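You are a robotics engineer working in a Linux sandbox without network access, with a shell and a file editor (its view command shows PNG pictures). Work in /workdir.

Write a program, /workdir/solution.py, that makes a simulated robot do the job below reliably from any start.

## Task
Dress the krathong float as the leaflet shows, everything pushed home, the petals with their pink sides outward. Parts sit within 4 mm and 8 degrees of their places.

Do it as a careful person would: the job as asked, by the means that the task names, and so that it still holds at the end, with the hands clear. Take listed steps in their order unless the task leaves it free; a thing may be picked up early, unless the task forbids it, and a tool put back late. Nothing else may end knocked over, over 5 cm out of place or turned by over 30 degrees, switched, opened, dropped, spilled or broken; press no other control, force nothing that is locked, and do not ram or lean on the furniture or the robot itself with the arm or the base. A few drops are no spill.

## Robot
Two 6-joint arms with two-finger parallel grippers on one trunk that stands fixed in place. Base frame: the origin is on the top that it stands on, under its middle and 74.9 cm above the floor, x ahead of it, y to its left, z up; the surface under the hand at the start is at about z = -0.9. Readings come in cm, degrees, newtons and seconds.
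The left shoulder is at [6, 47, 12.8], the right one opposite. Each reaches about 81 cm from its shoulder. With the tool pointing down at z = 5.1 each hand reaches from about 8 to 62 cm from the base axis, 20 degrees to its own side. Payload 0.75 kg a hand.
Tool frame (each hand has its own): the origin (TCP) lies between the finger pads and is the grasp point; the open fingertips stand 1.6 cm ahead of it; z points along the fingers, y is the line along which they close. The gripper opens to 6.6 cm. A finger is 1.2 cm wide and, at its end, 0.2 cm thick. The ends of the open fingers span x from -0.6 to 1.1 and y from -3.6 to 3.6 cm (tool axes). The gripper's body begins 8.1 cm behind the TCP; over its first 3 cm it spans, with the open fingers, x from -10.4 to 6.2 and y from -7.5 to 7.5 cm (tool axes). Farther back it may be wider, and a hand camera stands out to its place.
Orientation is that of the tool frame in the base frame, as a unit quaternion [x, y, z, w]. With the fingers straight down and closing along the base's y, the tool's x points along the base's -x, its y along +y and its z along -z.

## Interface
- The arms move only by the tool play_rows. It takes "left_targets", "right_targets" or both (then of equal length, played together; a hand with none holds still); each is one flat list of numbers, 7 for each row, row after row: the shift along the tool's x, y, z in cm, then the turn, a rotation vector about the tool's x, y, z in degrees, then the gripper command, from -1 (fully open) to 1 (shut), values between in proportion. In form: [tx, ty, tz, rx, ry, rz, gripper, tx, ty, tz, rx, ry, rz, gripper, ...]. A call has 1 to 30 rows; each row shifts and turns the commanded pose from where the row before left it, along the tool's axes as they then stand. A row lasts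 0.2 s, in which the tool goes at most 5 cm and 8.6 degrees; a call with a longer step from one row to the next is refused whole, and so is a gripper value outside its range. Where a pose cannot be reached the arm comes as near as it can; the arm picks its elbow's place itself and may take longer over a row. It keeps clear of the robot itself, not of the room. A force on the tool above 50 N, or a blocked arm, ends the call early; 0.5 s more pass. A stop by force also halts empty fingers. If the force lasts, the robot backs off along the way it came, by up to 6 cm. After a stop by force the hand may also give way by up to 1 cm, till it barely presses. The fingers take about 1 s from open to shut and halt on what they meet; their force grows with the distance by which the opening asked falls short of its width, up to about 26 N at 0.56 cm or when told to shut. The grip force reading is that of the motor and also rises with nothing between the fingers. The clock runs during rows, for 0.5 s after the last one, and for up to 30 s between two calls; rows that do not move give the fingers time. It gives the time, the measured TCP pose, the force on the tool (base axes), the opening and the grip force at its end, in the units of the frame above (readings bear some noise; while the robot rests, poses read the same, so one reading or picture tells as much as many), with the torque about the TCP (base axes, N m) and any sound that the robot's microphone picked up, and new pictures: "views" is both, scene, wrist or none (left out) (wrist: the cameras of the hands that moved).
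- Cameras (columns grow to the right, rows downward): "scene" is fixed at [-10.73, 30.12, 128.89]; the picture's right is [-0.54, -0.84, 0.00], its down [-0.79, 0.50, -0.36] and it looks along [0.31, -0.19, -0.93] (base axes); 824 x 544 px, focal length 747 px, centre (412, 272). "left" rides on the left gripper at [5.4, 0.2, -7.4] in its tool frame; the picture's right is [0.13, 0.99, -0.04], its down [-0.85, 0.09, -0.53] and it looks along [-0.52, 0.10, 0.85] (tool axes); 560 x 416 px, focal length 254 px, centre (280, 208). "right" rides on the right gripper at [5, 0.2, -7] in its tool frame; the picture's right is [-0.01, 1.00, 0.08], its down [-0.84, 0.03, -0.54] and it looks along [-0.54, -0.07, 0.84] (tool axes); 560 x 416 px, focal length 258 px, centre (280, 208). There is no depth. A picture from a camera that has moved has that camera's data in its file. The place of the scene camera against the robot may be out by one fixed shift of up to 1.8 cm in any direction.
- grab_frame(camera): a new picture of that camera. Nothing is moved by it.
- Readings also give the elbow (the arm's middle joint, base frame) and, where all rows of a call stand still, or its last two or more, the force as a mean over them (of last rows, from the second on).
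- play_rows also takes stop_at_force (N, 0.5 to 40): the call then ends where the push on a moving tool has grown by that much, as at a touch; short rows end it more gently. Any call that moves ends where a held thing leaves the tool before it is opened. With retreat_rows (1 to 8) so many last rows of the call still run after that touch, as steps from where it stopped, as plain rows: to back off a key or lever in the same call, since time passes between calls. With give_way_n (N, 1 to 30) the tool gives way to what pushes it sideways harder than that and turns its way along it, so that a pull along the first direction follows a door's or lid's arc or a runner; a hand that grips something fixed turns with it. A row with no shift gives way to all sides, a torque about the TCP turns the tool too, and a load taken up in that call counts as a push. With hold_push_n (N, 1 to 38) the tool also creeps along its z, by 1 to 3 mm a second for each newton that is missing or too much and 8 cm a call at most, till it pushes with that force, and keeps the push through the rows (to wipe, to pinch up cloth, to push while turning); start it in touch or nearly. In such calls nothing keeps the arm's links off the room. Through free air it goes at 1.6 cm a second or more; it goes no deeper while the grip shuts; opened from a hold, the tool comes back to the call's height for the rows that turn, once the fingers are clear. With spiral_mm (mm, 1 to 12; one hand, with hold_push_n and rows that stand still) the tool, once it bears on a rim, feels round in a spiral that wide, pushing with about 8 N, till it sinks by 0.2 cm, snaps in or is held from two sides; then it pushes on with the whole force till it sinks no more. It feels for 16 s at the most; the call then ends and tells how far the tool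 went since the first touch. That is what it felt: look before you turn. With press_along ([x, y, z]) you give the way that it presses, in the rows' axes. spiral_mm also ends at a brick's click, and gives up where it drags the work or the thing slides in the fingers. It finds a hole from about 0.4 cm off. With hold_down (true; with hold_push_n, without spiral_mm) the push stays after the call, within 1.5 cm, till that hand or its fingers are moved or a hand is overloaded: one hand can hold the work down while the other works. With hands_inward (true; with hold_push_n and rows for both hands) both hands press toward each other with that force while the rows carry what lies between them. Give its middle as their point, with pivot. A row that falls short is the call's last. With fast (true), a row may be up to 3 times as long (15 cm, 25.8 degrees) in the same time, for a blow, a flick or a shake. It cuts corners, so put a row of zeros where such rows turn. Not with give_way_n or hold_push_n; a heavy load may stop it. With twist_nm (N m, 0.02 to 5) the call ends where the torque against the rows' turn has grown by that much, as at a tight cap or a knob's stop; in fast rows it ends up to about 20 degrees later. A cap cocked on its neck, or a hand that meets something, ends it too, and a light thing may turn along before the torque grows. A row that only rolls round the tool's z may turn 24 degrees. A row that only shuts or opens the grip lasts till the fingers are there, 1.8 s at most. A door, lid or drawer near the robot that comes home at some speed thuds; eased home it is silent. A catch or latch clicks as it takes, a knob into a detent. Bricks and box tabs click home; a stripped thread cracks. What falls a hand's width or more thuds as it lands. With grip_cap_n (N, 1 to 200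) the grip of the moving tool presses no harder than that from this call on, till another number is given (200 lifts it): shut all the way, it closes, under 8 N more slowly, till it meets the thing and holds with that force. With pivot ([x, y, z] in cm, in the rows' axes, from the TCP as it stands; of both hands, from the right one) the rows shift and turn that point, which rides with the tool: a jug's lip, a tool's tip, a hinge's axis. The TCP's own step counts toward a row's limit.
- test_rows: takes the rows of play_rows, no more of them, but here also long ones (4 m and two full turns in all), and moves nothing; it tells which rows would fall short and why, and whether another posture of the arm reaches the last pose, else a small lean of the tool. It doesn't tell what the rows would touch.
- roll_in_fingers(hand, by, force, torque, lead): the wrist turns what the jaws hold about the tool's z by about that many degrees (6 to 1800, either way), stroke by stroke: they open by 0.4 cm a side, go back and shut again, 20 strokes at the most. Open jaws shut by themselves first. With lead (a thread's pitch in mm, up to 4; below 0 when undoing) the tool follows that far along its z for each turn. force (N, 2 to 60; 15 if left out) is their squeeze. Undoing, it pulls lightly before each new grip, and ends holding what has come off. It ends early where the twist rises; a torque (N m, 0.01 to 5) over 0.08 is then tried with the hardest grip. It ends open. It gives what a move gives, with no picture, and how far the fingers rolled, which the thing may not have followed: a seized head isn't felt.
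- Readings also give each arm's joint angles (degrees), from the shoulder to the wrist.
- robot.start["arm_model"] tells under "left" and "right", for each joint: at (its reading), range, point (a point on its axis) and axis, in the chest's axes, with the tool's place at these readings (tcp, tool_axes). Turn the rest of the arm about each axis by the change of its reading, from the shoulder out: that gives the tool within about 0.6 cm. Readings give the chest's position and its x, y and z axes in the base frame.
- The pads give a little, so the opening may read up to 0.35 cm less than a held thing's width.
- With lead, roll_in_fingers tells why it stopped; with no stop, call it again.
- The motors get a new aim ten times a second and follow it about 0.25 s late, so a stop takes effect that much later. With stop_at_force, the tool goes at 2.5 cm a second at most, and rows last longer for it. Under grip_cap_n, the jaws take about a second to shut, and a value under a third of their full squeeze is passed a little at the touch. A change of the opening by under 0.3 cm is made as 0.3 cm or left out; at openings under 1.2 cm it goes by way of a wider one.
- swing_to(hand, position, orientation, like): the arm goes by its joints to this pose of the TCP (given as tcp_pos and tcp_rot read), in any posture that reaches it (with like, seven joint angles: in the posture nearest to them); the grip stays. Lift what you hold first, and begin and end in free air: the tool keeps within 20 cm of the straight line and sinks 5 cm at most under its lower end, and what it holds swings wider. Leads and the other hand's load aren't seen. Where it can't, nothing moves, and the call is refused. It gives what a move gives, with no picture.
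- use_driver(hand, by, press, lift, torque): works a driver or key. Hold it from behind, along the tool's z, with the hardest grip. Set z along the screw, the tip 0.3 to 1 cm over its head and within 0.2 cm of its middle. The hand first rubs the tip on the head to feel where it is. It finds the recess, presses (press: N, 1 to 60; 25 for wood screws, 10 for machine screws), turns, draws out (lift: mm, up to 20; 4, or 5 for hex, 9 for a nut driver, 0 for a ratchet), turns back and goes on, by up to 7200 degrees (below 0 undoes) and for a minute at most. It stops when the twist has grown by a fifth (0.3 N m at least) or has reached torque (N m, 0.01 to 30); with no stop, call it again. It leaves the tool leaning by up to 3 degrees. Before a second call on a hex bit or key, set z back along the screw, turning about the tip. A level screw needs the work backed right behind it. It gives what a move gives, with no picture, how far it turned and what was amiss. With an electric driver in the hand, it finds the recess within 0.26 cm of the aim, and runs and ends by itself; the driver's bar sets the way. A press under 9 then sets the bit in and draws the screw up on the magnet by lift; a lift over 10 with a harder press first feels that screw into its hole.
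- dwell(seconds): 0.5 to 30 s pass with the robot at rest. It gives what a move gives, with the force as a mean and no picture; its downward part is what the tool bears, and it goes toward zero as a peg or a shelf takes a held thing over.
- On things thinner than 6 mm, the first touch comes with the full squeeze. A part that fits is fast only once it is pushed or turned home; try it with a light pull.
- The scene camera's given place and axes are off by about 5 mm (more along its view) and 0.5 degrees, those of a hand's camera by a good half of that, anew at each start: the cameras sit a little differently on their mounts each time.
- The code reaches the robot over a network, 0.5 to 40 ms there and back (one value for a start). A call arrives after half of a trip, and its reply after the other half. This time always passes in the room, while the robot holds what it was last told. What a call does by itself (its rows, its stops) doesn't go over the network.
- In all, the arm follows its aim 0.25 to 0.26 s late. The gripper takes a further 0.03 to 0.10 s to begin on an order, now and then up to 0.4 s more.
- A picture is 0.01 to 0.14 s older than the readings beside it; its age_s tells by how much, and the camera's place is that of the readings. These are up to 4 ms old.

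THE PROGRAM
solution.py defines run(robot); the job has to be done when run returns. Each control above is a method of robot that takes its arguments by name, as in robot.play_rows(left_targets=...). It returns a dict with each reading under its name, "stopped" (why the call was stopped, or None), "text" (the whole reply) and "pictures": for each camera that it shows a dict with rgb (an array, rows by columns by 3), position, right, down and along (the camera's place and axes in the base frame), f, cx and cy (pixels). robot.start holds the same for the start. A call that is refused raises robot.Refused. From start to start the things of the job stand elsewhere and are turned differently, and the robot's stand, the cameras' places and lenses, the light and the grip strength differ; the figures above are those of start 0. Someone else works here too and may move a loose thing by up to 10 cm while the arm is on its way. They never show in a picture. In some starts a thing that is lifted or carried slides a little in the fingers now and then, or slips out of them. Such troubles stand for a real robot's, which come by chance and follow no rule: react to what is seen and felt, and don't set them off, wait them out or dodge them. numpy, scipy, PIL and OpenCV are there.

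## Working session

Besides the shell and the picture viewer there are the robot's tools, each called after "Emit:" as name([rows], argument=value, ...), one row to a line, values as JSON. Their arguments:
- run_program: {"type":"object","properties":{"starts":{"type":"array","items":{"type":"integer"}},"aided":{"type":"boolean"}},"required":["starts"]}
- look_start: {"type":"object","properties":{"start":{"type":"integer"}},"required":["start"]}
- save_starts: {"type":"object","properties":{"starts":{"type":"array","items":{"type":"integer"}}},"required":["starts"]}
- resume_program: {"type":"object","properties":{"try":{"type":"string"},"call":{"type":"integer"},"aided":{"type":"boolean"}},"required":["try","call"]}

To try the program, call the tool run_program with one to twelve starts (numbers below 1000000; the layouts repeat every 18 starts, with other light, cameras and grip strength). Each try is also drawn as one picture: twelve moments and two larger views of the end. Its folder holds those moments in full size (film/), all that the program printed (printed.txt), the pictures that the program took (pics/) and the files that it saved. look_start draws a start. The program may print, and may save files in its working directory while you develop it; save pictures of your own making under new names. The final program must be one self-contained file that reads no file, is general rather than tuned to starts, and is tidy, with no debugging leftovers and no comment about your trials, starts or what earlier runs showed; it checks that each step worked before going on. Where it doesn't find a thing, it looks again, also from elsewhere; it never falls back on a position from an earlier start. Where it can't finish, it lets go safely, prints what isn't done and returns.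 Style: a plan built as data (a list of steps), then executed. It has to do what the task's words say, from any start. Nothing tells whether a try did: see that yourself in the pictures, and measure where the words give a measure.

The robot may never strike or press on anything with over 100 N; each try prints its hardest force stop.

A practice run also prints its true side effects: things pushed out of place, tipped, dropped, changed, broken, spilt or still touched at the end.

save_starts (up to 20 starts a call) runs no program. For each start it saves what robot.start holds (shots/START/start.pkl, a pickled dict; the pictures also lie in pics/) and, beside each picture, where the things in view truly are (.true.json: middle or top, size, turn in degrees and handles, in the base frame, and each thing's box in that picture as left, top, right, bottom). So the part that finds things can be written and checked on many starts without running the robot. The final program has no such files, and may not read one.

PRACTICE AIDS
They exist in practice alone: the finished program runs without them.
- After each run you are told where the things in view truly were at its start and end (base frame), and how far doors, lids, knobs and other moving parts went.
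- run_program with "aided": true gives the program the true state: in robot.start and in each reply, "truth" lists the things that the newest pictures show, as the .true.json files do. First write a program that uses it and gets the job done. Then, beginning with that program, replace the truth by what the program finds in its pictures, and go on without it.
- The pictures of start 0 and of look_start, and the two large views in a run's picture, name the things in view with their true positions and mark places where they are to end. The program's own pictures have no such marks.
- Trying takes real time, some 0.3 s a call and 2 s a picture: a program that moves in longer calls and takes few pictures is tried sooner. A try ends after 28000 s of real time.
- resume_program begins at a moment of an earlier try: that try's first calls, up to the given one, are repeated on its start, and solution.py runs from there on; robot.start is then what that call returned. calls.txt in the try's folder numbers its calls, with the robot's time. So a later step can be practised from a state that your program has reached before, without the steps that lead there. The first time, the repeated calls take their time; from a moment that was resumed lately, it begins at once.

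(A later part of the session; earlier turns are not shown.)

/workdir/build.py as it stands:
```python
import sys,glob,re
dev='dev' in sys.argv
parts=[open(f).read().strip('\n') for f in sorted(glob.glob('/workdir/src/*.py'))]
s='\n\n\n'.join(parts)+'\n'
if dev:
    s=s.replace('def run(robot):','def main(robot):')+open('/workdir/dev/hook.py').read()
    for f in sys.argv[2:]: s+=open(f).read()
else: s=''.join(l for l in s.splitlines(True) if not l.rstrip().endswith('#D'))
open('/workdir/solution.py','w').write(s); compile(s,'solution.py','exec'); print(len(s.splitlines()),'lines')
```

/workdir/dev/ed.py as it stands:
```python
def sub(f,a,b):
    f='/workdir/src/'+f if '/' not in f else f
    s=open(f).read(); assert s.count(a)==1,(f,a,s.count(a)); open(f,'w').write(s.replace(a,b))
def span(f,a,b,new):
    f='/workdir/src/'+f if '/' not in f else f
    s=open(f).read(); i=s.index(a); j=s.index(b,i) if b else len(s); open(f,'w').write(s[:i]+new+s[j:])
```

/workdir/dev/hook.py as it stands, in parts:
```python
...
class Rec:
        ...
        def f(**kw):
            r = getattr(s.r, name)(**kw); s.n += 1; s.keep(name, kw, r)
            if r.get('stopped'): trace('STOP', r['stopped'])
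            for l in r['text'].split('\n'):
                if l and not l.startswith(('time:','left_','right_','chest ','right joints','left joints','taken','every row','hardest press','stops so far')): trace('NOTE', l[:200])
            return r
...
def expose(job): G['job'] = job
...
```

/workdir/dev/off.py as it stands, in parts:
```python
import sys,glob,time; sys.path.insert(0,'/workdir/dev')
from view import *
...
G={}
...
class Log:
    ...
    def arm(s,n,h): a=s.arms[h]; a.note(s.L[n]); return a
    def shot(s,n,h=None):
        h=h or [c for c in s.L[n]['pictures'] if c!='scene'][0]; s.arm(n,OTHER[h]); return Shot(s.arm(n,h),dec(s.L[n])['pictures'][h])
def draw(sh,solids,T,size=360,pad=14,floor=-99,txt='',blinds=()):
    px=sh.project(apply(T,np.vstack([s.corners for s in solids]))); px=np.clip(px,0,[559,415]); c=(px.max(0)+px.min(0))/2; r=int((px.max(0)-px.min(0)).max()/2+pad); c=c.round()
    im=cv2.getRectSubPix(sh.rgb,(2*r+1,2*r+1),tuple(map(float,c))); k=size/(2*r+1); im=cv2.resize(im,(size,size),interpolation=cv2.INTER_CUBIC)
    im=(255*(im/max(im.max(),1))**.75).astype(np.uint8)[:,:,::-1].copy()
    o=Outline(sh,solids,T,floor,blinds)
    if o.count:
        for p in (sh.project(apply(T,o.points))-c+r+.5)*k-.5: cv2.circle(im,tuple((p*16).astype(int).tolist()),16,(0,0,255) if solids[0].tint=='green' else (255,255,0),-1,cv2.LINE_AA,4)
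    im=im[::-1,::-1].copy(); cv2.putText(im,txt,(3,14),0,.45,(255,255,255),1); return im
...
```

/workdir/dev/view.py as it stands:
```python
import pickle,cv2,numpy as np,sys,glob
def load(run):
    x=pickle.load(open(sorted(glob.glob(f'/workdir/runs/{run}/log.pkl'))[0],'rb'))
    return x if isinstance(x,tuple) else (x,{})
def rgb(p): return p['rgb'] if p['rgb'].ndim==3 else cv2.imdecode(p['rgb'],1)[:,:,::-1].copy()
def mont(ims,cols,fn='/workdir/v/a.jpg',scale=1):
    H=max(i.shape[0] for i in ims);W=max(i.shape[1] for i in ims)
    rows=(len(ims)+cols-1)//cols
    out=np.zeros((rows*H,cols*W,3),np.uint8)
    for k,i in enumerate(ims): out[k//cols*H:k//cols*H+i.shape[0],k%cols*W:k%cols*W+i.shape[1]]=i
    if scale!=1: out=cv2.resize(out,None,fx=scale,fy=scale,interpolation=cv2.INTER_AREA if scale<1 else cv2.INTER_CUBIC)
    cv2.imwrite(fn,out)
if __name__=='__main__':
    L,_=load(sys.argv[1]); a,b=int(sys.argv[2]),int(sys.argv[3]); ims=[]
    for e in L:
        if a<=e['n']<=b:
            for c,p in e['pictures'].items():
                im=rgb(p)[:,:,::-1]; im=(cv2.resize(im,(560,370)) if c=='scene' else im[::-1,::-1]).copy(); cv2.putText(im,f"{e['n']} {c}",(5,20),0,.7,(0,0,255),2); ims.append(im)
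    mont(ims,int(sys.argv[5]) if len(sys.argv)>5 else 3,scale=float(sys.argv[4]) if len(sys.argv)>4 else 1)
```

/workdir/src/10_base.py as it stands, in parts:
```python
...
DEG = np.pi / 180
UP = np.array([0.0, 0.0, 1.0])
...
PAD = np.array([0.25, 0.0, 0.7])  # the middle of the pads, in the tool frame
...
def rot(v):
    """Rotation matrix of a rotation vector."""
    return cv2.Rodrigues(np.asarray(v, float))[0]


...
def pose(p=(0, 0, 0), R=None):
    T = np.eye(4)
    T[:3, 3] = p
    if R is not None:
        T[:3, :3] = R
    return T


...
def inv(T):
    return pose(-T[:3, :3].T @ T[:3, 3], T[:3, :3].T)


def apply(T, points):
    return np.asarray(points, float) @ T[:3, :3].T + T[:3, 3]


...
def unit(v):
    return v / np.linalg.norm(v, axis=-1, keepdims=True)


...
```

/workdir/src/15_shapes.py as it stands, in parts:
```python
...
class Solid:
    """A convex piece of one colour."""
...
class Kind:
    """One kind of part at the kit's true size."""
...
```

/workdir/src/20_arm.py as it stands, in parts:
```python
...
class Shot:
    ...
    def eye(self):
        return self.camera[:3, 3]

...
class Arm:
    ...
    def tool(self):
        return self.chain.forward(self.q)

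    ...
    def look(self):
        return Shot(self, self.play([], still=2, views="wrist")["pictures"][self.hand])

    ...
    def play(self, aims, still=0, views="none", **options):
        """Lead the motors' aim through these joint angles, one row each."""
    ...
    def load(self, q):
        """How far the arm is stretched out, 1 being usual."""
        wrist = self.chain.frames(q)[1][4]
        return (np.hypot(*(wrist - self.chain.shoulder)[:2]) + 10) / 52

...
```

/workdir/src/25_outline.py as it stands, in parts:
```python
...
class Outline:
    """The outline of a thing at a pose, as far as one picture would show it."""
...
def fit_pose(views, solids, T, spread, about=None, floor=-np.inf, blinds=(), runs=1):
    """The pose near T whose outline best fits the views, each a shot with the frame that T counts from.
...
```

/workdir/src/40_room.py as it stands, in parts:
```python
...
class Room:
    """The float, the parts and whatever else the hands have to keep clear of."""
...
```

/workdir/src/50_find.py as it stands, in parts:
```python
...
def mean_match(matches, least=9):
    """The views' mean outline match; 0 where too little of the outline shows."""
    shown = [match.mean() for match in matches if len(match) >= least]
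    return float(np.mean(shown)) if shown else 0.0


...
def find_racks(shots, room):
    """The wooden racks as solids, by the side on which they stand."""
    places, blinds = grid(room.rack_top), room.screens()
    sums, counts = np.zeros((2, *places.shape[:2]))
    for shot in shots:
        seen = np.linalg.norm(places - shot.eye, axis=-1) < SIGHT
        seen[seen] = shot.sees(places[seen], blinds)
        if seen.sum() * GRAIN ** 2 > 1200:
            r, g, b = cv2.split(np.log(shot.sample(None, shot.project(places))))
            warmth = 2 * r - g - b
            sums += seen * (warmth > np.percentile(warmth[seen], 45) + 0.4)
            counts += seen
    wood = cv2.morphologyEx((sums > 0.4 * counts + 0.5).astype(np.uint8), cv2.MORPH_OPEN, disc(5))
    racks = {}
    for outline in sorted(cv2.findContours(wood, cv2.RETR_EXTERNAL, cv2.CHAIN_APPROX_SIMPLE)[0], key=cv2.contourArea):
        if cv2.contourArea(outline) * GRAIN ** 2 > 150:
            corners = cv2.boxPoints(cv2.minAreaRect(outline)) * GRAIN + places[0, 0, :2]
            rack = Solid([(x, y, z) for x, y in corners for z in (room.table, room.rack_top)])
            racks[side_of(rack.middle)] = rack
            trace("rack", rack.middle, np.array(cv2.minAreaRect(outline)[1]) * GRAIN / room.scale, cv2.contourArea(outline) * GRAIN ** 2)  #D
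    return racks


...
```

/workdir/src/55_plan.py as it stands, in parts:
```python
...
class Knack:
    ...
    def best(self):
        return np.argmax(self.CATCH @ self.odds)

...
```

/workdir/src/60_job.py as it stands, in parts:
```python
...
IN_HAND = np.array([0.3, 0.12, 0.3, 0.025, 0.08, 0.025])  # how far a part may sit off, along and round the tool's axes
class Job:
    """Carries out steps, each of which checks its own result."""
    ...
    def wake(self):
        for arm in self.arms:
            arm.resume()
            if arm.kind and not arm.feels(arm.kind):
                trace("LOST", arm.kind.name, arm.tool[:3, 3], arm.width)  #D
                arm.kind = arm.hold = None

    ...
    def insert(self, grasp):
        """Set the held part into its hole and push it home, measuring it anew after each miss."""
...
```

View /workdir/v/a.jpg

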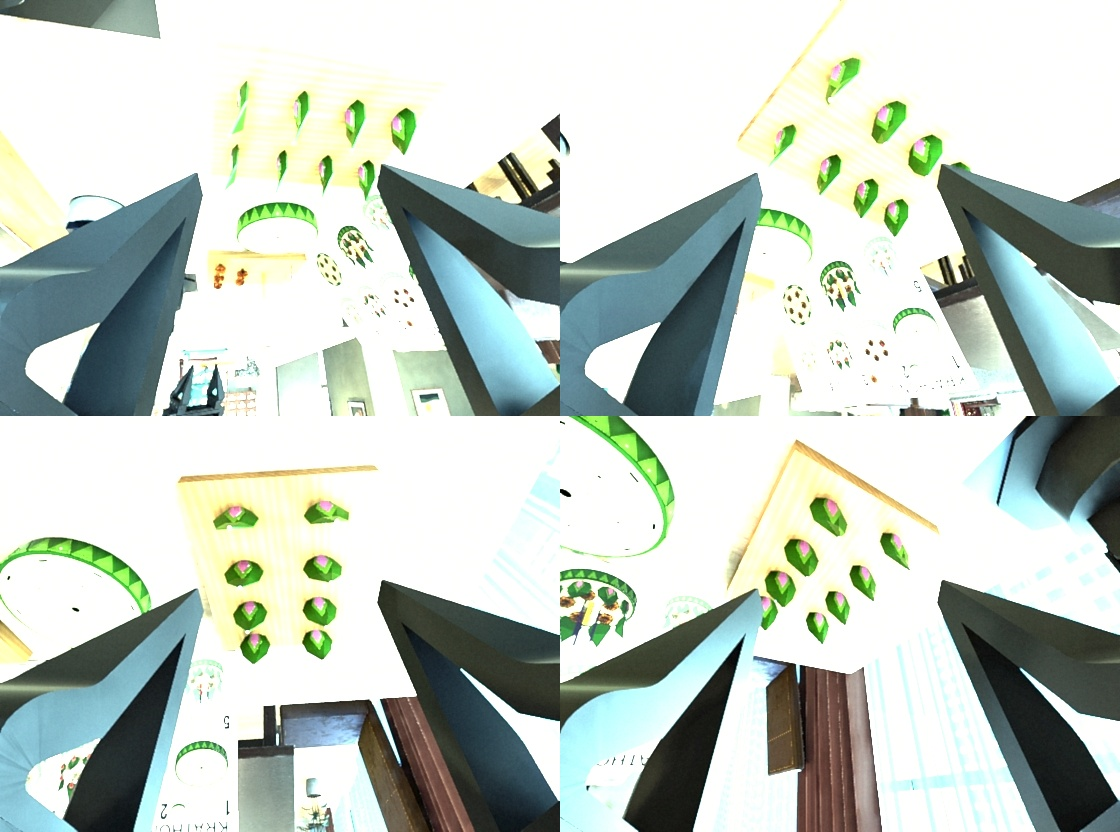

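```bash
cd /workdir && python - <<'E'
import sys; sys.path.insert(0,'/workdir/dev')
from ed import *
sub('50_find.py','''            sums += seen * (warmth > np.percentile(warmth[seen], 45) + 0.4)
''','''            step = np.interp(np.exp(np.median(b[seen])), (240, 260), (0.4, 0.06))  # glare bleaches the wood
            sums += seen * (warmth > np.percentile(warmth[seen], 45) + step)
''')
E
cat > dev/r1.py <<'E'
exec(open('/workdir/dev/off.py').read())
import os
for d in sys.argv[1:]:
    name=os.path.basename(d); lg=Log(name)
    ns=[e['n'] for e in lg.L if e.get('state',{}).get('step')=='survey'][:8]
    if len(ns)<8: continue
    st=lg.L[ns[-1]]['state']; room=Room(st['top'],st['s']); room.fixtures['ahead']=Solid(st['fixtures']['ahead'])
    shots=[lg.shot(n) for n in ns]; out=[]
    trace=lambda *a: out.append('%s %s'%(a[1][:2].round(1),a[2].round(1)))
    find_racks(shots,room)
    print(name,[int(np.median(s.rgb[:200,:,2])) for s in shots[1::4]],*out,'| was',*[l.split('] ')[1] +']' for l in open(d+'/trace.txt') if ' rack ' in l][:2],flush=True)
E
python dev/r1.py runs/033_start3015 runs/032_start* runs/023_start* 2>&1 | tail -30
```

```text
033_start3015 [254, 204] [36.4 22. ] [12.6 30.3] [ 34.3 -30. ] [24.5 30.3] | was [24.5  30.34] [24.46 30.3 ]
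032_start2002 [157, 137] [34.3 27.6] [30.2 23.8] [ 39.  -31.1] [30.7 24.8] | was [30.18 23.89] [30.73 24.51]
032_start2006 [212, 207] [30.7 25.3] [29.6 24.6] [ 40.8 -30.3] [30.5 24.1] | was [29.94 24.65] [30.61 24.1 ]
032_start3000 [185, 123] [34.6 27. ] [24.1 30.3] [ 32.6 -31.4] [25.4 30.8] | was [23.99 30.1 ] [25.46 30.53]
032_start3017 [134, 86] [36.2 23.8] [24.2 29.8] [ 32.2 -32.3] [24.1 29.9] | was [24.16 29.93] [24.29 30.06]
032_start3021 [166, 135] [29.8 22.6] [29.9 27.1] [ 38.1 -31.4] [30.7 26.9] | was [29.98 26.9 ] [30.52 26.82]
032_start3033 [144, 112] [36.5 27. ] [24.6 30.5] [ 34.3 -29.7] [24.5 31. ] | was [24.43 30.61] [24.34 31.03]
032_start3037 [106, 148] [32.9 28. ] [30.3 24.3] [ 38.5 -29.6] [30.6 24.3] | was [30.28 24.38] [30.64 24.37]
032_start3046 [153, 124] [33.7 27.4] [31.1 23.8] [ 38.7 -30.8] [30.3 23.8] | was [31.01 23.95] [30.36 24.15]
032_start3058 [166, 179] [37.7 30. ] [24.3 30.3] [ 34.6 -23.9] [31.5 30.3] | was [24.22 30.22] [31.56 30.57]
032_start3078 [83, 143] [30.2 29.2] [30.9 24.5] [ 36.8 -25.4] [30.9 24.5] | was [30.81 24.15] [30.55 24.38]
032_start3082 [183, 153] [34.2 27.3] [30.7 24.4] [ 38.8 -31.3] [31.  25.4] | was [30.68 24.12] [30.79 25.16]
023_start1006 [168, 170] [37.8 29.7] [25.2 30.3] [ 34.7 -26.1] [25.7 30.2] | was [25.29 30.63] [25.63 30.04]
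023_start1019 [172, 68] [36.  23.5] [24.9 30.1] [ 32.3 -31.8] [25.8 30.2] | was [24.73 30.13] [25.49 30.2 ]
023_start1020 [175, 170] [35.  26.5] [24.9 30. ] [ 32.8 -30.6] [23.9 29.7] | was [24.98 29.96] [23.86 29.83]
023_start1021 [225, 202] [32.9 27.8] [30.  24.8] [ 38.5 -30. ] [30.8 25. ] | was [30.08 24.59] [30.88 24.85]
023_start1024 [149, 138] [37.5 29.9] [24.7 31. ] [ 34.6 -25.8] [26.3 30.1] | was [24.54 30.97] [26.18 30.02]
023_start1041 [148, 174] [29.6 23.7] [29.7 24. ] [ 38.  -32.4] [30.5 24.2] | was [29.74 24.13] [30.62 24.44]
023_start1045 [153, 180] [33.2 31.2] [29.8 24.5] [ 35.9 -25.7] [30.1 25.6] | was [29.85 24.47] [25.54 30.65]
023_start1053 [163, 142] [36.4 26.9] [24.7 29.7] [ 34.6 -30.1] [24.5 29.8] | was [24.67 30.29] [24.72 30.58]
023_start1055 [251, 148] [ 32.3 -32.2] [25.  30.3] [35.8 23. ] [26.4 30.9] | was [25.99 30.85] [24.93 30.31]
023_start1056 [175, 138] [34.9 26.9] [24.4 29.9] [ 32.8 -30.6] [24.2 30.3] | was [24.35 29.83] [24.16 30.23]
023_start1059 [149, 163] [29.2 23.6] [30.5 24.4] [ 38.  -32.3] [30.6 25.6] | was [30.8  24.61] [31.13 25.68]
023_start15 [195, 184] [29.6 23.7] [29.9 24.4] [ 38.3 -32.7] [30.7 24.4] | was [29.87 24.39] [30.76 24.45]
```

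```bash
cd /workdir && for t in 0.04 0.025 0.015; do sed -i -E "s/\(240, 26[0-9]\), \(0.4, [0-9.]+\)/(240, 264), (0.4, $t)/" src/50_find.py; python dev/r1.py runs/033_start3015 runs/023_start1055 runs/026_start1055 runs/023_start1021 2>&1 | tail -30; done
```

```text
033_start3015 [254, 204] [35.7 25. ] [30.5 21.6] [ 34.3 -30. ] [24.5 30.3] | was [24.5  30.34] [24.46 30.3 ]
023_start1055 [251, 148] [ 32.3 -32.2] [25.  30.3] [35.8 23. ] [26.4 30.9] | was [25.99 30.85] [24.93 30.31]
026_start1055 [251, 149] [ 32.3 -32.1] [24.8 30.3] [35.8 23. ] [26.4 30.9] | was [26.06 30.9 ] [25.01 30.36]
023_start1021 [225, 202] [32.9 27.8] [30.  24.8] [ 38.5 -30. ] [30.8 25. ] | was [30.08 24.59] [30.88 24.85]
033_start3015 [254, 204] [36.2 25.4] [21.8 30.7] [ 34.3 -30. ] [24.5 30.3] | was [24.5  30.34] [24.46 30.3 ]
023_start1055 [251, 148] [ 32.3 -32.2] [25.  30.3] [35.8 23. ] [26.4 30.9] | was [25.99 30.85] [24.93 30.31]
026_start1055 [251, 149] [ 32.3 -32.1] [24.8 30.3] [35.8 23. ] [26.4 30.9] | was [26.06 30.9 ] [25.01 30.36]
023_start1021 [225, 202] [32.9 27.8] [30.  24.8] [ 38.5 -30. ] [30.8 25. ] | was [30.08 24.59] [30.88 24.85]
033_start3015 [254, 204] [36.2 25.4] [21.8 30.7] [ 34.3 -30. ] [24.5 30.3] | was [24.5  30.34] [24.46 30.3 ]
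023_start1055 [251, 148] [ 32.3 -32.2] [25.  30.3] [35.8 23. ] [26.4 30.9] | was [25.99 30.85] [24.93 30.31]
026_start1055 [251, 149] [ 32.3 -32.1] [24.8 30.3] [35.8 23. ] [26.4 30.9] | was [26.06 30.9 ] [25.01 30.36]
023_start1021 [225, 202] [32.9 27.8] [30.  24.8] [ 38.5 -30. ] [30.8 25. ] | was [30.08 24.59] [30.88 24.85]
```

```bash
cd /workdir && sed -i -E "s/\(240, 26[0-9]\), \(0.4, [0-9.]+\)/(240, 264), (0.4, 0.03)/" src/50_find.py; cat src/25_outline.py; cat > dev/b1.py <<'E'
exec(open('/workdir/dev/off.py').read())
def bent(solids,tip,h0):
    return [Solid(s.corners-np.outer(tip*np.minimum(s.corners[:,2]/h0,1),[1,0,0]),s.tint) for s in solids]
ims=[]
for spec in sys.argv[1:]:
    name,ns=spec.split(':'); lg=Log(name); ns=list(map(int,ns.split(',')))
    G_=[k for k in lg.ex['kept'] if k[0]=='gauge']
    for n in ns:
        t,shots,tint,T,floor=next(k for k in G_ if k[1][1][0]>=n)
        own,side=[lg.shot(*s) for s in shots]; kind=Kind('petal',lg.L[shots[0][0]]['state']['s']); hold=inv(own.tool)@T
        views=[(own,own.tool),(side,own.tool)]; best=(0,)
        for h0 in (2.0,2.8,3.6):
            row=[]
            for tip in (-1.2,-.9,-.6,-.3,0,.3,.6,.9,1.2):
                S=bent(kind.solids,tip,h0)
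                H,m=fit_pose(views,S,hold@pose((tip*.6,0,0)),IN_HAND*2,about=pose(PAD),runs=2)
                H,m=fit_pose(views,S,H,IN_HAND,about=np.eye(4),runs=1)
                row.append('%d:%d'%(mean_match(m)*100,H[1,3]*100))
                if mean_match(m)>best[0]: best=(mean_match(m),S,H,h0,tip)
            print(name[-6:],shots[1][0],h0,'%d'%(hold[1,3]*100),' '.join(row),flush=True)
        ims+=[draw(s,best[1],own.tool@best[2],size=330,pad=30,txt=f'{n} {best[3:]}') for s in (own,side)]
mont(ims,6)
E
python dev/b1.py 033_start801467:1027,1047,1096,1290,513,568
```

```text
# ---------------------------------------------------------------- outlines

class Outline:
    """The outline of a thing at a pose, as far as one picture would show it."""

    def __init__(self, shot, solids, T, floor=-np.inf, blinds=(), spacing=2.5):
        eye = apply(inv(T), shot.eye)
        pieces = []
        for solid in solids:
            points, normals, widths = solid.outline(eye, spacing / shot.f)
            free = apply(T, points)[:, 2] > floor
            for other in solids:
                if other is not solid and other.tint == solid.tint:
                    free &= np.isinf(other.hit(eye, points + 0.04 * normals))
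                elif other is not solid:
                    free &= other.hit(eye, points - 0.02 * normals) > 0.999
            pieces.append((points[free], normals[free], widths[free], np.full(free.sum(), solid.tint)))
        columns = [np.concatenate(column) for column in zip(*pieces)]
        seen = shot.sees(apply(T, columns[0]), blinds)
        self.shot, self.count = shot, int(seen.sum())
        self.points, normals, widths, self.tints = [column[seen] for column in columns]
        outward = (shot.project(apply(T, self.points + 0.01 * normals)) - shot.project(apply(T, self.points))) * 100
        zoom = np.linalg.norm(outward, axis=1)
        self.normals, self.halves = unit(outward), zoom * widths / 2
        self.weights = spacing * 12 / zoom * np.where(self.points[:, 2] < 2.1, 3, 1) * (1 + np.abs(normals[:, 2]))

    def match(self, poses, reach=2.0):
        """For each pose and each point, from -1 to 1, how clearly the picture has the thing's edge there."""
        local = inv(self.shot.camera) @ poses
        points = (self.points @ local[:, :3, :3].transpose(0, 2, 1) + local[:, None, :3, 3]).astype(np.float32)
        pixels = points[..., :2] / np.maximum(points[..., 2:], 0.5) * self.shot.f + self.shot.centre
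        inward, outward = np.minimum(reach, self.halves)[:, None] * self.normals, reach * self.normals
        contrast = np.empty(pixels.shape[:2], np.float32)
        for tint in set(self.tints):
            own = self.tints == tint
            at = pixels[:, own]
            contrast[:, own] = self.shot.sample(tint, at - inward[own]) - self.shot.sample(tint, at + outward[own])
        contrast /= np.abs(contrast) + 0.12
        span = reach - 1.2
        pixels += np.maximum(span + 0.4 - self.halves, 0)[:, None] * self.normals
        a, b = (self.shot.sample(None, pixels + side * self.normals) for side in (-span, span))
        edge = np.abs(np.sqrt(a) - np.sqrt(b)) @ np.ones(3, np.float32)
        return 0.15 * contrast + (0.5 + 0.35 * contrast) * edge / (edge + np.where(self.tints == "tan", 1.2, 3))


def fit_pose(views, solids, T, spread, about=None, floor=-np.inf, blinds=(), runs=1):
    """The pose near T whose outline best fits the views, each a shot with the frame that T counts from.

    spread tells how far the pose may be off along and round the axes of the pose about.
    Also gives each view's outline match, point by point.
    """
    about = T if about is None else about
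    rng = np.random.default_rng(0)

    def moved(x):
        steps = np.tile(np.eye(4), (len(x), 1, 1))
        steps[:, :3, 3] = x[:, :3] * spread[:3]
        steps[:, :3, :3] = Rotation.from_rotvec(x[:, 3:] * spread[3:]).as_matrix()
        return about @ steps @ (inv(about) @ T)

    def outlines(x, spacing):
        at = moved(x[None])[0]
        return [(Outline(shot, solids, frame @ at, floor, blinds, spacing), frame) for shot, frame in views]

    def climb(best):
        cloud = np.eye(6)
        for reach, spacing, counts in [(4.0, 6, (900, 300, 300)), (2.8, 4, (300, 200)), (2.0, 2.5, (200,) * 7)]:
            shown = [(outline, frame) for outline, frame in outlines(best, spacing) if outline.count]
            for count in counts:
                x = np.vstack([best, best + rng.standard_normal((count, 6)) @ np.linalg.cholesky(cloud).T])
                poses = moved(x)
                cost = 0.5 * np.sum(x ** 2, axis=1)
                for outline, frame in shown:
                    cost -= outline.match(frame @ poses, reach) @ outline.weights
                elite = x[np.argsort(cost)[:24]]
                before, best = best, elite[:8].mean(0)
                cloud = np.cov(elite.T) * 1.2 + 0.3 * np.outer(best - before, best - before) + 1e-6 * np.eye(6)
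            cloud *= 2
        return cost.min(), best

    best = min((climb(np.zeros(6)) for _ in range(runs)), key=lambda run: run[0])[1]
    found = moved(best[None])
    return found[0], [outline.match(frame @ found)[0] if outline.count else np.zeros(0)
                      for outline, frame in outlines(best, 2.5)]
801467 1027 2.0 -3 54:106 57:75 60:43 63:16 60:-3 58:-37 55:-67 53:-94 49:-121
801467 1027 2.8 -3 49:63 56:50 61:30 64:8 60:-3 53:-6 49:-5 48:-4 46:-69
801467 1027 3.6 -3 55:48 53:32 58:15 64:3 60:-3 55:-4 52:-4 50:-3 49:-5
801467 1047 2.0 -29 50:87 53:64 56:33 58:3 59:-29 62:-48 53:-52 56:-108 54:-136
801467 1047 2.8 -29 50:58 50:33 51:13 56:-6 59:-29 61:-42 59:-49 52:-53 49:-63
801467 1047 3.6 -29 49:31 53:19 53:0 54:-8 59:-29 62:-39 60:-44 56:-48 51:-48
801467 1096 2.0 -41 45:84 48:55 49:18 50:-11 53:-40 56:-71 55:-77 53:-89 48:-148
801467 1096 2.8 -41 45:59 46:25 49:7 52:-23 53:-40 55:-69 55:-75 55:-80 51:-80
801467 1096 3.6 -41 47:37 44:10 48:-10 52:-24 53:-40 49:-52 56:-66 55:-75 51:-79
801467 1290 2.0 -52 43:58 45:34 46:1 48:-21 50:-52 50:-108 55:-116 54:-123 50:-142
801467 1290 2.8 -52 41:49 42:27 44:-9 47:-32 50:-52 53:-68 55:-108 52:-114 54:-120
801467 1290 3.6 -52 43:26 43:10 43:-21 47:-33 50:-52 52:-62 53:-106 51:-98 51:-111
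801467 524 2.0 41 46:-69 44:-47 47:-18 52:13 55:41 59:65 59:90 57:112 55:137
801467 524 2.8 41 49:-29 50:-14 46:-1 51:21 55:41 59:58 61:66 58:76 57:88
801467 524 3.6 41 52:-11 52:-2 52:14 49:21 55:41 58:54 60:61 58:62 56:66
801467 579 2.0 49 43:-80 44:-52 45:-22 46:21 47:48 49:80 53:116 54:131 52:164
801467 579 2.8 49 43:-34 44:-18 46:-2 46:32 47:48 49:76 54:98 58:115 56:124
801467 579 3.6 49 45:-7 46:7 45:20 47:21 47:48 48:66 55:85 53:93 50:116
```

View /workdir/v/a.jpg

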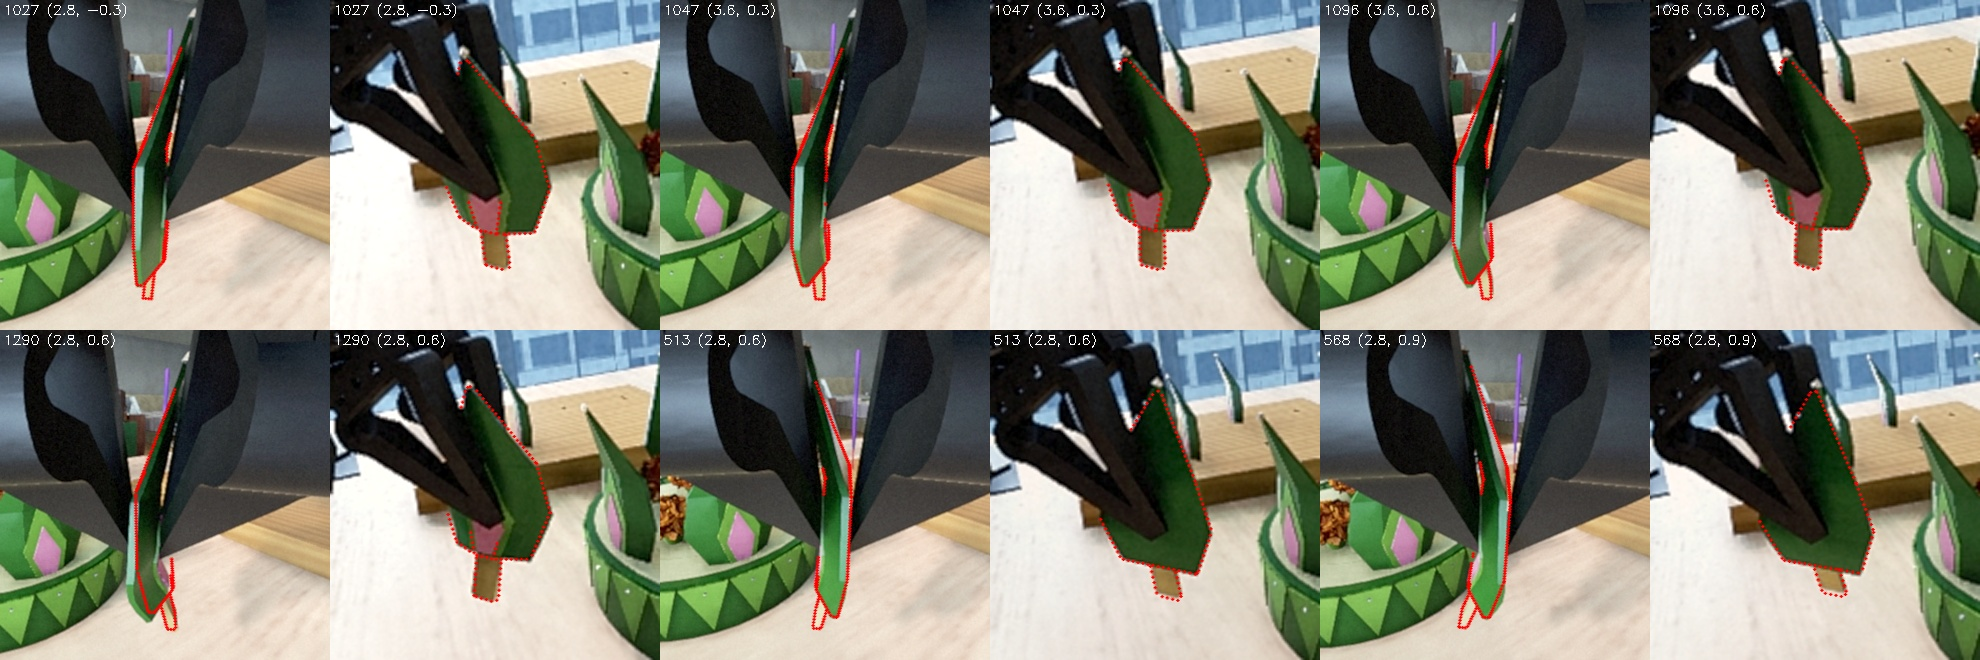

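```bash
cd /workdir && cat > dev/b2.py <<'E'
import os; os.environ['OMP_NUM_THREADS']=os.environ['OPENBLAS_NUM_THREADS']='1'
exec(open('/workdir/dev/off.py').read())
import re,pickle; cv2.setNumThreads(1)
def vecs(l): return [np.array(v.split(),float) for v in re.findall(r'\[([^\]]*)\]',l)]
def bent(solids,a,h0):
    B=pose(UP*h0,rot([0,-a*DEG,0]))@pose(-UP*h0)
    return [Solid(np.where(s.corners[:,2:]<h0,apply(B,s.corners),s.corners)-B[:3,3],s.tint) for s in solids],B[:3,3]
BENDS=(-15,-10,-5,0,5,10,15)
for d in sys.argv[1:]:
    name=os.path.basename(d); lg=Log(name); L=open(d+'/trace.txt').read().splitlines(); out=[]
    K={k[1][1][0]:k for k in lg.ex['kept'] if k[0]=='gauge'}
    for i,l in enumerate(L):
        w=l.split()
        if len(w)<4: continue
        if w[2]=='gauge': g=int(w[0])
        if w[2]=='hover': hv=vecs(l)[0]
        if w[2]=='shift': sh=vecs(l)[0]; cr=[]
        if w[2]=='creep' and 'cr' in dir(): cr.append((int(w[0]),*vecs(l)))
        if w[2] in('SUNK','MISS') and w[3]=='petal' and int(w[5])<4 and len(out)<20:
            t,shots,tint,T,floor=K[g]; own,side=[lg.shot(*s) for s in shots]; s=lg.L[shots[0][0]]['state']['s']; kind=Kind('petal',s); hold=inv(own.tool)@T
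            views=[(own,own.tool),(side,own.tool)]; F=[]
            for a in BENDS:
                S,tip=bent(kind.solids,a,2.8*s)
                H,m=fit_pose(views,S,hold@pose(tip*.5),IN_HAND,about=np.eye(4),runs=2)
                W=sum(mm@Outline(v,S,f@H).weights for mm,(v,f) in zip(m,views))
                F.append((mean_match(m),W,*H[:3,3]))
            c=next((c for c in cr if c[1][2]<0.17 or c[2][2]>5.5),cr[-1]); tool=lg.arm(c[0],own.arm.hand).tool; al=unit(tool[:3,0]*[1,1,0])
            out.append(dict(run=name,n=int(w[0]),g=g,hole=int(w[4]),k=int(w[5]),hit=w[2]=='SUNK' or float(w[6])>.45,hand=own.arm.hand,hold=hold,hover=hv,shift=sh,off=np.array([c[1]@al,c[1]@np.cross(al,UP)]),F=np.array(F)))
    pickle.dump(out,open(f'/workdir/v/bend_{name}.pkl','wb')); print(name,len(out),flush=True)
E
ls -d runs/026_* runs/032_* runs/033_* | grep -v "3015\|026_start2002\|026_start2006" > /tmp/l; split -n l/2 /tmp/l /tmp/l_; (python dev/b2.py $(cat /tmp/l_aa) > /tmp/o1 2>&1 & python dev/b2.py $(cat /tmp/l_ab) > /tmp/o2 2>&1; wait); tail -n 2 /tmp/o1 /tmp/o2
```

```text
==> /tmp/o1 <==
032_start3033 13
032_start3037 11

==> /tmp/o2 <==
033_start90377 9
033_start964088 9
```

```bash
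cd /workdir && cat > dev/b3.py <<'E'
import glob,pickle,numpy as np
np.set_printoptions(suppress=True,precision=2,linewidth=200)
R=sum([pickle.load(open(f,'rb')) for f in sorted(glob.glob('/workdir/v/bend_*.pkl'))],[])
B=np.array((-15,-10,-5,0,5,10,15.)); hit=np.array([r['hit'] for r in R]); k=np.array([r['k'] for r in R])
low=np.array([np.linalg.norm(r['hold'][:3,3])<6 for r in R]); sgn=np.array([np.sign(r['hold'][1,0]) for r in R])
def auc(e,m): a,b=e[m&~hit],e[m&hit]; return (a[:,None]>b).mean()
print(len(R),(~hit).sum(),'first',(k==0).sum(),(~hit&(k==0)).sum(),'low',(low&(k==0)).sum(),(~hit&(k==0)&low).sum())
e0=np.array([r['off']+r['shift'] for r in R])
for nm,m in(('first',k==0),('first low',(k==0)&low),('first high',(k==0)&~low),('later',k>0)):
    print(nm,'base across %.2f along %.2f'%(auc(abs(e0[:,1]),m),auc(abs(e0[:,0]),m)),'mean score by bend',np.mean([r['F'][:,0] for r,x in zip(R,m) if x],0)*100)
    print('  const tool',[round(auc(abs(e0[:,1]+c),m),2) for c in(-.1,-.05,0,.05,.1,.15)],'const petal',[round(auc(abs(e0[:,1]+c*sgn),m),2) for c in(-.15,-.1,-.05,0,.05,.1,.15)])
    for col,Ts in((0,(.003,.01,.03)),(1,(1,3,10))):
      for T in Ts:
        W=np.array([np.exp((r['F'][:,col]-r['F'][:,col].max())/T) for r in R]); W/=W.sum(1,keepdims=True)
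        d=np.array([w@r['F'][:,3]-r['hold'][1,3]-r['hover'][1]/2 for w,r in zip(W,R)])
        print('  ',col,T,'bend %.1f+-%.1f d(petal) %.2f+-%.2f'%((W@B)[m].mean(),(W@B)[m].std(),(d*sgn)[m].mean(),(d*sgn)[m].std()),[round(auc(abs(e0[:,1]+g*d),m),2) for g in(.5,1,2)])
E
python dev/b3.py | sed 's/np.float64//g; s/[()]//g'
```

```text
375 58 first 314 32 low 148 20
first base across 0.73 along 0.71 mean score by bend [53.69 55.45 57.52 57.89 55.98 53.77 51.27]
  const tool [0.54, 0.63, 0.73, 0.71, 0.61, 0.54] const petal [0.58, 0.63, 0.73, 0.73, 0.6, 0.52, 0.46]
   0 0.003 bend -1.2+-3.7 dpetal -0.02+-0.09 [0.68, 0.66, 0.64]
   0 0.01 bend -1.4+-3.3 dpetal -0.03+-0.08 [0.67, 0.64, 0.6]
   0 0.03 bend -1.4+-2.6 dpetal -0.03+-0.07 [0.69, 0.66, 0.6]
   1 1 bend -1.2+-3.9 dpetal -0.02+-0.10 [0.71, 0.65, 0.55]
   1 3 bend -1.2+-3.6 dpetal -0.02+-0.09 [0.71, 0.65, 0.56]
   1 10 bend -1.3+-3.2 dpetal -0.02+-0.09 [0.71, 0.66, 0.59]
first low base across 0.72 along 0.62 mean score by bend [53.52 55.33 58.07 57.87 55.12 53.   50.52]
  const tool [0.5, 0.6, 0.72, 0.7, 0.64, 0.6] const petal [0.57, 0.63, 0.73, 0.72, 0.57, 0.5, 0.48]
   0 0.003 bend -2.1+-3.8 dpetal -0.03+-0.09 [0.71, 0.72, 0.71]
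   0 0.01 bend -2.1+-3.6 dpetal -0.04+-0.09 [0.71, 0.69, 0.7]
   0 0.03 bend -2.1+-3.0 dpetal -0.04+-0.08 [0.7, 0.68, 0.63]
   1 1 bend -1.6+-3.9 dpetal -0.02+-0.09 [0.73, 0.72, 0.63]
   1 3 bend -1.7+-3.7 dpetal -0.02+-0.09 [0.72, 0.7, 0.63]
   1 10 bend -1.7+-3.4 dpetal -0.02+-0.09 [0.7, 0.68, 0.64]
first high base across 0.76 along 0.79 mean score by bend [53.85 55.56 57.03 57.9  56.75 54.45 51.93]
  const tool [0.61, 0.67, 0.76, 0.71, 0.55, 0.43] const petal [0.58, 0.6, 0.72, 0.76, 0.66, 0.56, 0.44]
   0 0.003 bend -0.3+-3.4 dpetal -0.01+-0.09 [0.64, 0.58, 0.53]
   0 0.01 bend -0.8+-2.8 dpetal -0.02+-0.07 [0.63, 0.56, 0.44]
   0 0.03 bend -0.9+-1.9 dpetal -0.02+-0.06 [0.67, 0.62, 0.54]
   1 1 bend -0.8+-3.8 dpetal -0.01+-0.11 [0.69, 0.58, 0.45]
   1 3 bend -0.8+-3.5 dpetal -0.01+-0.10 [0.7, 0.6, 0.47]
   1 10 bend -1.0+-3.0 dpetal -0.02+-0.08 [0.73, 0.66, 0.54]
later base across 0.66 along 0.65 mean score by bend [52.74 54.51 56.33 56.65 55.6  54.53 53.11]
  const tool [0.5, 0.58, 0.66, 0.65, 0.59, 0.58] const petal [0.5, 0.52, 0.57, 0.66, 0.67, 0.57, 0.53]
   0 0.003 bend 0.7+-7.0 dpetal 0.05+-0.21 [0.71, 0.68, 0.7]
   0 0.01 bend 0.5+-6.8 dpetal 0.04+-0.21 [0.71, 0.69, 0.69]
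   0 0.03 bend 0.3+-5.3 dpetal 0.02+-0.16 [0.7, 0.71, 0.71]
   1 1 bend 1.2+-6.7 dpetal 0.05+-0.21 [0.75, 0.71, 0.7]
   1 3 bend 1.1+-6.7 dpetal 0.05+-0.21 [0.75, 0.7, 0.68]
   1 10 bend 1.1+-6.6 dpetal 0.05+-0.21 [0.73, 0.7, 0.69]
```

```bash
cd /workdir && sed -n 569,646p runs/033_start801467/trace.txt | cut -c1-150; grep "seated petal 3" runs/033_start801467/trace.txt | tail -2; cat >> dev/b3.py <<'E'
for r in R:
    F=r['F']; g=F[[0,1,5,6],0].max()-F[3,0]
    if g>.012: print(r['run'],r['n'],r['hole'],r['k'],r['hit'],B[F[:,0].argmax()],round(g,3),'d %.2f'%(F[F[:,0].argmax(),3]-r['hold'][1,3]),r['shift'],r['off'])
E
python dev/b3.py | tail -n +34
```

```text
710 1074 STEP gauge
715 1093 gauge petal [2.49 0.61 4.23] [ 0.04  0.09 -0.02] [-3.38  0.76 -1.92] [0.38 0.6 ] 0.73 2.5
715 1093 STEP insert
719 1101 hover [ 0.09 -0.06 -0.11] [0.2  0.62] 0.73
724 1109 gauge petal [2.58 0.52 4.17] [ 0.09 -0.1  -0.07] [ 1.01  0.51 -0.42] [0.38 0.64] 0.73 1
728 1117 hover [-0.02 -0.03  0.01] [0.25 0.63] 0.73
728 1117 register [ 0  3 14  8  2] [-0.63 -0.11 -0.03  0.02 -0.01 -0.13] 0.4
728 1117 shift [-0.1  0.1]
729 1118 creep -0.54 [ 0.08 -0.02  1.85] [0.2 0.5 2.5] 0.73
730 1118 creep -0.5 [0.07 0.08 1.49] [ 0.5 -2.1  3.9] 0.73
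731 1119 creep -0.57 [ 0.06 -0.12  1.07] [-0.3 -1.6  4.8] 0.73
732 1120 creep -0.36 [ 0.01 -0.04  0.72] [ 0.5 -1.3  4.1] 0.73
733 1121 creep -0.37 [-0.05  0.06  0.32] [ 0.7 -1.1  3.1] 0.73
736 1124 creep -0.51 [ 0.03 -0.11  1.93] [ 0.8 -1.1  3.6] 0.73
737 1125 creep -0.53 [-0.01  0.02  1.37] [ 0.3 -2.3  4. ] 0.73
738 1125 creep -0.51 [-0.01  0.    0.77] [ 0.3 -2.   4.5] 0.73
739 1126 creep -0.42 [-0.04  0.02  0.41] [ 0.1 -2.4  3.2] 0.73
740 1127 creep -0.35 [ 0.02 -0.04  0.06] [ 0.4 -2.   3.8] 0.73
741 1127 creep -0.35 [ 0.09 -0.18 -0.04] [ 0.6 -2.4  7.3] 0.73
742 1128 creep -0.35 [ 0.08 -0.35 -0.1 ] [ 1.1 -5.1  9.3] 0.73
742 1128 MISS petal 3 1 0.1
743 1129 creep 0.45 [-0.01 -0.01  0.  ] [ 1.8 -4.3  6.2] 0.73
744 1130 creep 0.25 [-0.02  0.15  0.04] [ 2.  -2.8  4.3] 0.73
745 1130 creep 0.12 [-0.04  0.07 -0.01] [ 1.5 -2.6  4.4] 0.73
746 1131 creep 0.13 [-0.02  0.1   0.05] [ 1.2 -1.4  4.1] 0.73
747 1132 creep 0.11 [-0.02  0.06  0.02] [1.4 0.  3. ] 0.73
748 1132 creep 0.65 [-0.2   0.34  0.03] [ 1.1 -0.7 -0.4] 0.73
749 1133 creep 0.65 [-0.32  0.41  0.28] [-2.5  3.8 -4.4] 0.73
750 1134 creep 0.65 [-0.14  0.18  0.55] [-0.7  0.8 -4.9] 0.73
751 1135 creep 0.65 [-0.01 -0.08  0.84] [-0.2  0.7 -5.8] 0.73
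752 1135 creep 0.65 [ 0.07 -0.06  1.49] [-0.6  0.  -5.7] 0.73
757 1143 gauge petal [2.59 0.43 4.23] [ 0.01 -0.08  0.06] [ 0.32  0.52 -0.41] [0.4  0.66] 0.73 1
761 1151 hover [ 0.05  0.21 -0.16] [0.26 0.67] 0.73
766 1159 gauge petal [2.61 0.44 4.16] [ 0.02  0.01 -0.07] [-1.73 -0.21 -2.03] [0.42 0.69] 0.73 2.5
770 1167 hover [ 0.03  0.01 -0.  ] [0.41 0.69] 0.73
770 1167 register [16  0  3 14  8  2] [-0.09  0.19 -0.02 -0.07 -0.01 -0.01] 0.41
770 1167 shift [-0.1 -0.2]
771 1168 creep -0.51 [0.1  0.09 1.86] [ 0.7 -2.   3.1] 0.73
772 1169 creep -0.5 [0.09 0.1  1.19] [0.1 0.  3. ] 0.73
773 1169 creep -0.42 [-0.01  0.06  0.93] [ 0.8 -1.5  4.5] 0.73
774 1170 creep -0.58 [ 0.01 -0.    0.38] [ 0.5 -2.6  4.1] 0.73
775 1171 creep -0.35 [-0.02  0.04  0.03] [ 1.2 -2.2  4.4] 0.73
776 1171 creep -0.35 [-0.04 -0.07 -0.11] [-0.6 -1.6  6. ] 0.73
777 1172 creep -0.35 [-0.07 -0.3  -0.17] [-2.2 -2.   9.2] 0.73
777 1172 MISS petal 3 3 0.17
778 1173 creep 0.45 [-0.03  0.08 -0.11] [-0.2  1.8  2.2] 0.73
779 1173 creep 0.65 [ 0.01  0.27 -0.03] [0.1 0.6 1.4] 0.73
780 1174 creep 0.65 [-0.06  0.58  0.09] [-1.1  4.3 -3.2] 0.73
781 1175 creep 0.65 [-0.08  0.28  0.39] [-0.6  3.5 -4.3] 0.73
782 1176 creep 0.65 [-0.2  -0.01  0.53] [-0.1  0.9 -5.9] 0.73
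783 1176 creep 0.65 [-0.08 -0.17  1.17] [-0.5  1.2 -6.8] 0.73
788 1184 gauge petal [2.63 0.38 4.17] [ 0.01 -0.06  0.01] [ 0.59 -0.45 -0.02] [0.46 0.7 ] 0.73 1
792 1192 hover [-0.13 -0.16  0.03] [0.46 0.69] 0.73
797 1200 gauge petal [2.66 0.08 4.2 ] [ 0.03 -0.3   0.03] [ 3.19  0.55 -0.62] [0.5  0.76] 0.73 1
801 1208 hover [-0.   -0.01 -0.01] [0.49 0.75] 0.73
801 1208 register [ 0  3 14  8  2] [-1.03  0.19 -0.13  0.03 -0.    0.42] 0.42
801 1208 shift [-0.1  0.2]
802 1209 creep -0.56 [ 0.2  -0.08  2.09] [ 1.7 -1.1  3.6] 0.73
803 1209 creep -0.58 [0.1  0.14 1.52] [ 0.7 -1.6  4.8] 0.73
804 1210 creep -0.58 [-0.01 -0.05  0.83] [ 0.1 -1.2  3.7] 0.73
805 1211 creep -0.48 [-0.06 -0.01  0.37] [ 1.1 -1.7  4.3] 0.73
806 1212 creep -0.35 [-0.07 -0.03 -0.02] [ 0.9 -2.   4.5] 0.73
807 1212 creep -0.35 [-0.07  0.02 -0.37] [ 0.7 -2.2  3.8] 0.73
808 1213 creep -0.35 [-0.06  0.02 -0.71] [-0.2 -0.6  4.7] 0.73
809 1214 entered [-0.08  0.19  0.11] [  1.18   0.53 171.  ]
810 1215 creep -0.35 [ 0.02 -0.09 -0.93] [ 0.8 -2.9  4.9] 0.73
811 1216 creep -0.35 [-0.   -0.12 -1.18] [ 0.2 -3.5  4.7] 0.73
812 1216 creep -0.35 [-0.01 -0.15 -1.39] [ 1.  -4.1  6. ] 0.73
813 1217 creep -0.35 [-0.03 -0.19 -1.72] [ 0.9 -5.8  6.5] 0.73
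814 1218 creep -0.35 [-0.03 -0.2  -1.8 ] [-2.1 -5.1 11.6] 0.73
814 1218 SUNK petal 3 5 1.8
815 1218 creep 0.61 [-0.02  0.11  0.01] [ 1.1 -2.9  5.6] 0.73
816 1219 creep 0.21 [-0.01  0.13  0.  ] [ 0.8 -2.9  4.5] 0.73
817 1220 creep 0.13 [-0.03  0.11 -0.01] [ 1.4 -3.   3. ] 0.73
817 1220 STEP release
820 1224 register [16 14  2] [-0.78  2.95 -0.18  0.    0.    0.07] 0.03
820 1224 part petal 3 [ 0.08 -0.01  0.21] [-1.52 -0.09 -0.75] [0.61 0.46]
820 1224 STEP pick
1543 2273 seated petal 3 True [0.02 0.03 0.13] 1.35 0.71
1799 2665 seated petal 3 True [0.08 0.03 0.12] 3.13 0.69
026_start1020 431 1 0 True -5.0 0.012 d -0.12 [0. 0.] [-0.04 -0.08]
026_start1055 530 5 0 True -5.0 0.019 d 0.10 [0. 0.] [0.05 0.03]
026_start1055 747 6 0 True -5.0 0.025 d 0.09 [0. 0.] [ 0.01 -0.02]
026_start1055 979 5 0 False -10.0 0.042 d 0.31 [-0.05  0.  ] [0.   0.07]
026_start1055 1017 5 1 False -10.0 0.082 d 0.37 [-0.05  0.  ] [-0.02  0.03]
026_start1055 1062 5 3 True -10.0 0.049 d 0.04 [0.1 0. ] [-0.04 -0.04]
026_start15 365 5 0 False -5.0 0.027 d 0.07 [0. 0.] [0.01 0.01]
026_start15 418 5 2 False -5.0 0.022 d 0.07 [-0.05  0.  ] [-0.   -0.02]
026_start15 631 5 0 False -5.0 0.035 d 0.04 [-0.05 -0.15] [-0.03 -0.01]
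026_start15 674 5 1 True -10.0 0.06 d 0.19 [-0.05 -0.05] [ 0.05 -0.02]
026_start15 833 5 0 False 5.0 0.017 d -0.10 [-0.05 -0.05] [-0.12 -0.08]
026_start15 857 5 1 False 10.0 0.047 d -0.20 [-0.05  0.  ] [-0.06 -0.03]
026_start15 899 5 2 True 5.0 0.03 d -0.11 [-0.1 -0.1] [-0.04  0.05]
026_start15 1057 8 0 True 5.0 0.019 d -0.09 [0. 0.] [ 0.03 -0.03]
026_start15 1103 5 0 True -5.0 0.054 d 0.05 [-0.1 -0.1] [-0.02 -0.01]
026_start2003 452 7 0 True -5.0 0.016 d -0.13 [0. 0.] [ 0.03 -0.  ]
026_start2005 538 6 0 True -5.0 0.014 d 0.07 [-0.05  0.  ] [ 0.06 -0.04]
026_start2007 453 5 1 False -5.0 0.02 d 0.06 [-0.1  0. ] [-0.06  0.05]
026_start2007 488 5 2 True -5.0 0.037 d 0.05 [-0.05  0.  ] [0.06 0.07]
026_start2007 583 7 0 True -5.0 0.032 d 0.10 [-0.05  0.  ] [ 0.03 -0.05]
026_start2007 649 8 0 True 15.0 0.015 d -0.39 [0. 0.] [-0.   -0.05]
026_start2008 611 5 0 True -10.0 0.035 d 0.23 [0. 0.] [-0.05 -0.11]
026_start2008 708 5 0 True -5.0 0.056 d 0.05 [0. 0.] [0.05 0.11]
032_start2002 635 7 0 True -10.0 0.036 d -0.19 [0. 0.] [-0.04 -0.  ]
032_start2002 792 4 0 True -10.0 0.014 d 0.24 [0. 0.] [0.03 0.05]
032_start3000 862 5 0 True -5.0 0.027 d 0.05 [0. 0.] [-0.01 -0.06]
032_start3017 695 6 0 True -5.0 0.012 d 0.06 [0. 0.] [-0.03 -0.03]
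032_start3017 810 6 1 True -5.0 0.017 d 0.05 [0. 0.] [ 0.03 -0.03]
032_start3017 868 5 0 True -5.0 0.03 d 0.06 [0. 0.] [0.02 0.02]
032_start3021 686 5 0 True -5.0 0.015 d 0.09 [0. 0.] [0.04 0.02]
032_start3021 952 3 0 True 10.0 0.019 d 0.13 [0. 0.] [ 0.  -0.1]
032_start3037 600 7 0 True -5.0 0.013 d 0.05 [0.1 0. ] [ 0.01 -0.02]
033_start459863 550 6 0 True -10.0 0.022 d 0.21 [0. 0.] [-0.01 -0.03]
033_start459863 658 6 0 True -5.0 0.021 d 0.05 [0. 0.] [0.03 0.07]
033_start678921 477 2 0 True -5.0 0.073 d -0.11 [0. 0.] [-0.04  0.03]
033_start801467 536 2 1 False 10.0 0.08 d 0.23 [0.05 0.  ] [0.07 0.06]
033_start801467 567 2 2 False 15.0 0.097 d 0.41 [-0.05  0.  ] [0.03 0.04]
033_start801467 589 2 3 False 15.0 0.097 d 0.62 [-0.05  0.  ] [ 0.   -0.03]
033_start801467 742 3 1 False 15.0 0.09 d 0.46 [-0.1  0.1] [-0.02 -0.04]
033_start801467 777 3 3 False 10.0 0.044 d 0.18 [-0.1 -0.2] [0.02 0.04]
033_start801467 1037 7 0 False -5.0 0.015 d 0.10 [-0.1  0.2] [-0.11 -0.06]
033_start801467 1087 7 1 False 10.0 0.023 d -0.19 [0. 0.] [ 0.05 -0.1 ]
033_start801467 1108 7 2 False 15.0 0.048 d -0.39 [0.   0.05] [-0.03  0.04]
033_start801467 1143 7 3 False 15.0 0.026 d -0.48 [-0.05  0.2 ] [-0.02 -0.12]
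033_start801467 1315 7 0 False 15.0 0.049 d -0.56 [ 0.  -0.2] [-0.04 -0.02]
033_start801467 1358 7 1 False 15.0 0.04 d -0.54 [0.   0.05] [0.17 0.1 ]
033_start801467 1388 7 2 False 15.0 0.088 d -0.62 [-0.1  0.3] [0.05 0.04]
033_start801467 1411 7 3 False 15.0 0.062 d -0.62 [-0.05 -0.2 ] [0.1 0.1]
033_start801467 1560 7 0 False 15.0 0.061 d -0.60 [-0.05 -0.3 ] [-0.   -0.09]
033_start90377 470 7 0 True -10.0 0.034 d 0.18 [0. 0.] [-0.01  0.02]
```

```bash
cd /workdir && python dev/mkres.py 033_start801467 1290 && cat > dev/t_x.py <<'E'

def main(robot):
    job=Job(robot); expose(job); job.wake(); arm=job.arms[0]
    for f in (22,10,5,2.5,1.2,22):
        arm.play([],still=6,grip_cap_n=f); arm.look(); print(f,G['rec'].n,arm.width,G['rec'].last['left_grasp_force'])
E
python build.py dev dev/t_res.py dev/t_x.py
```

```text
1953 lines
```

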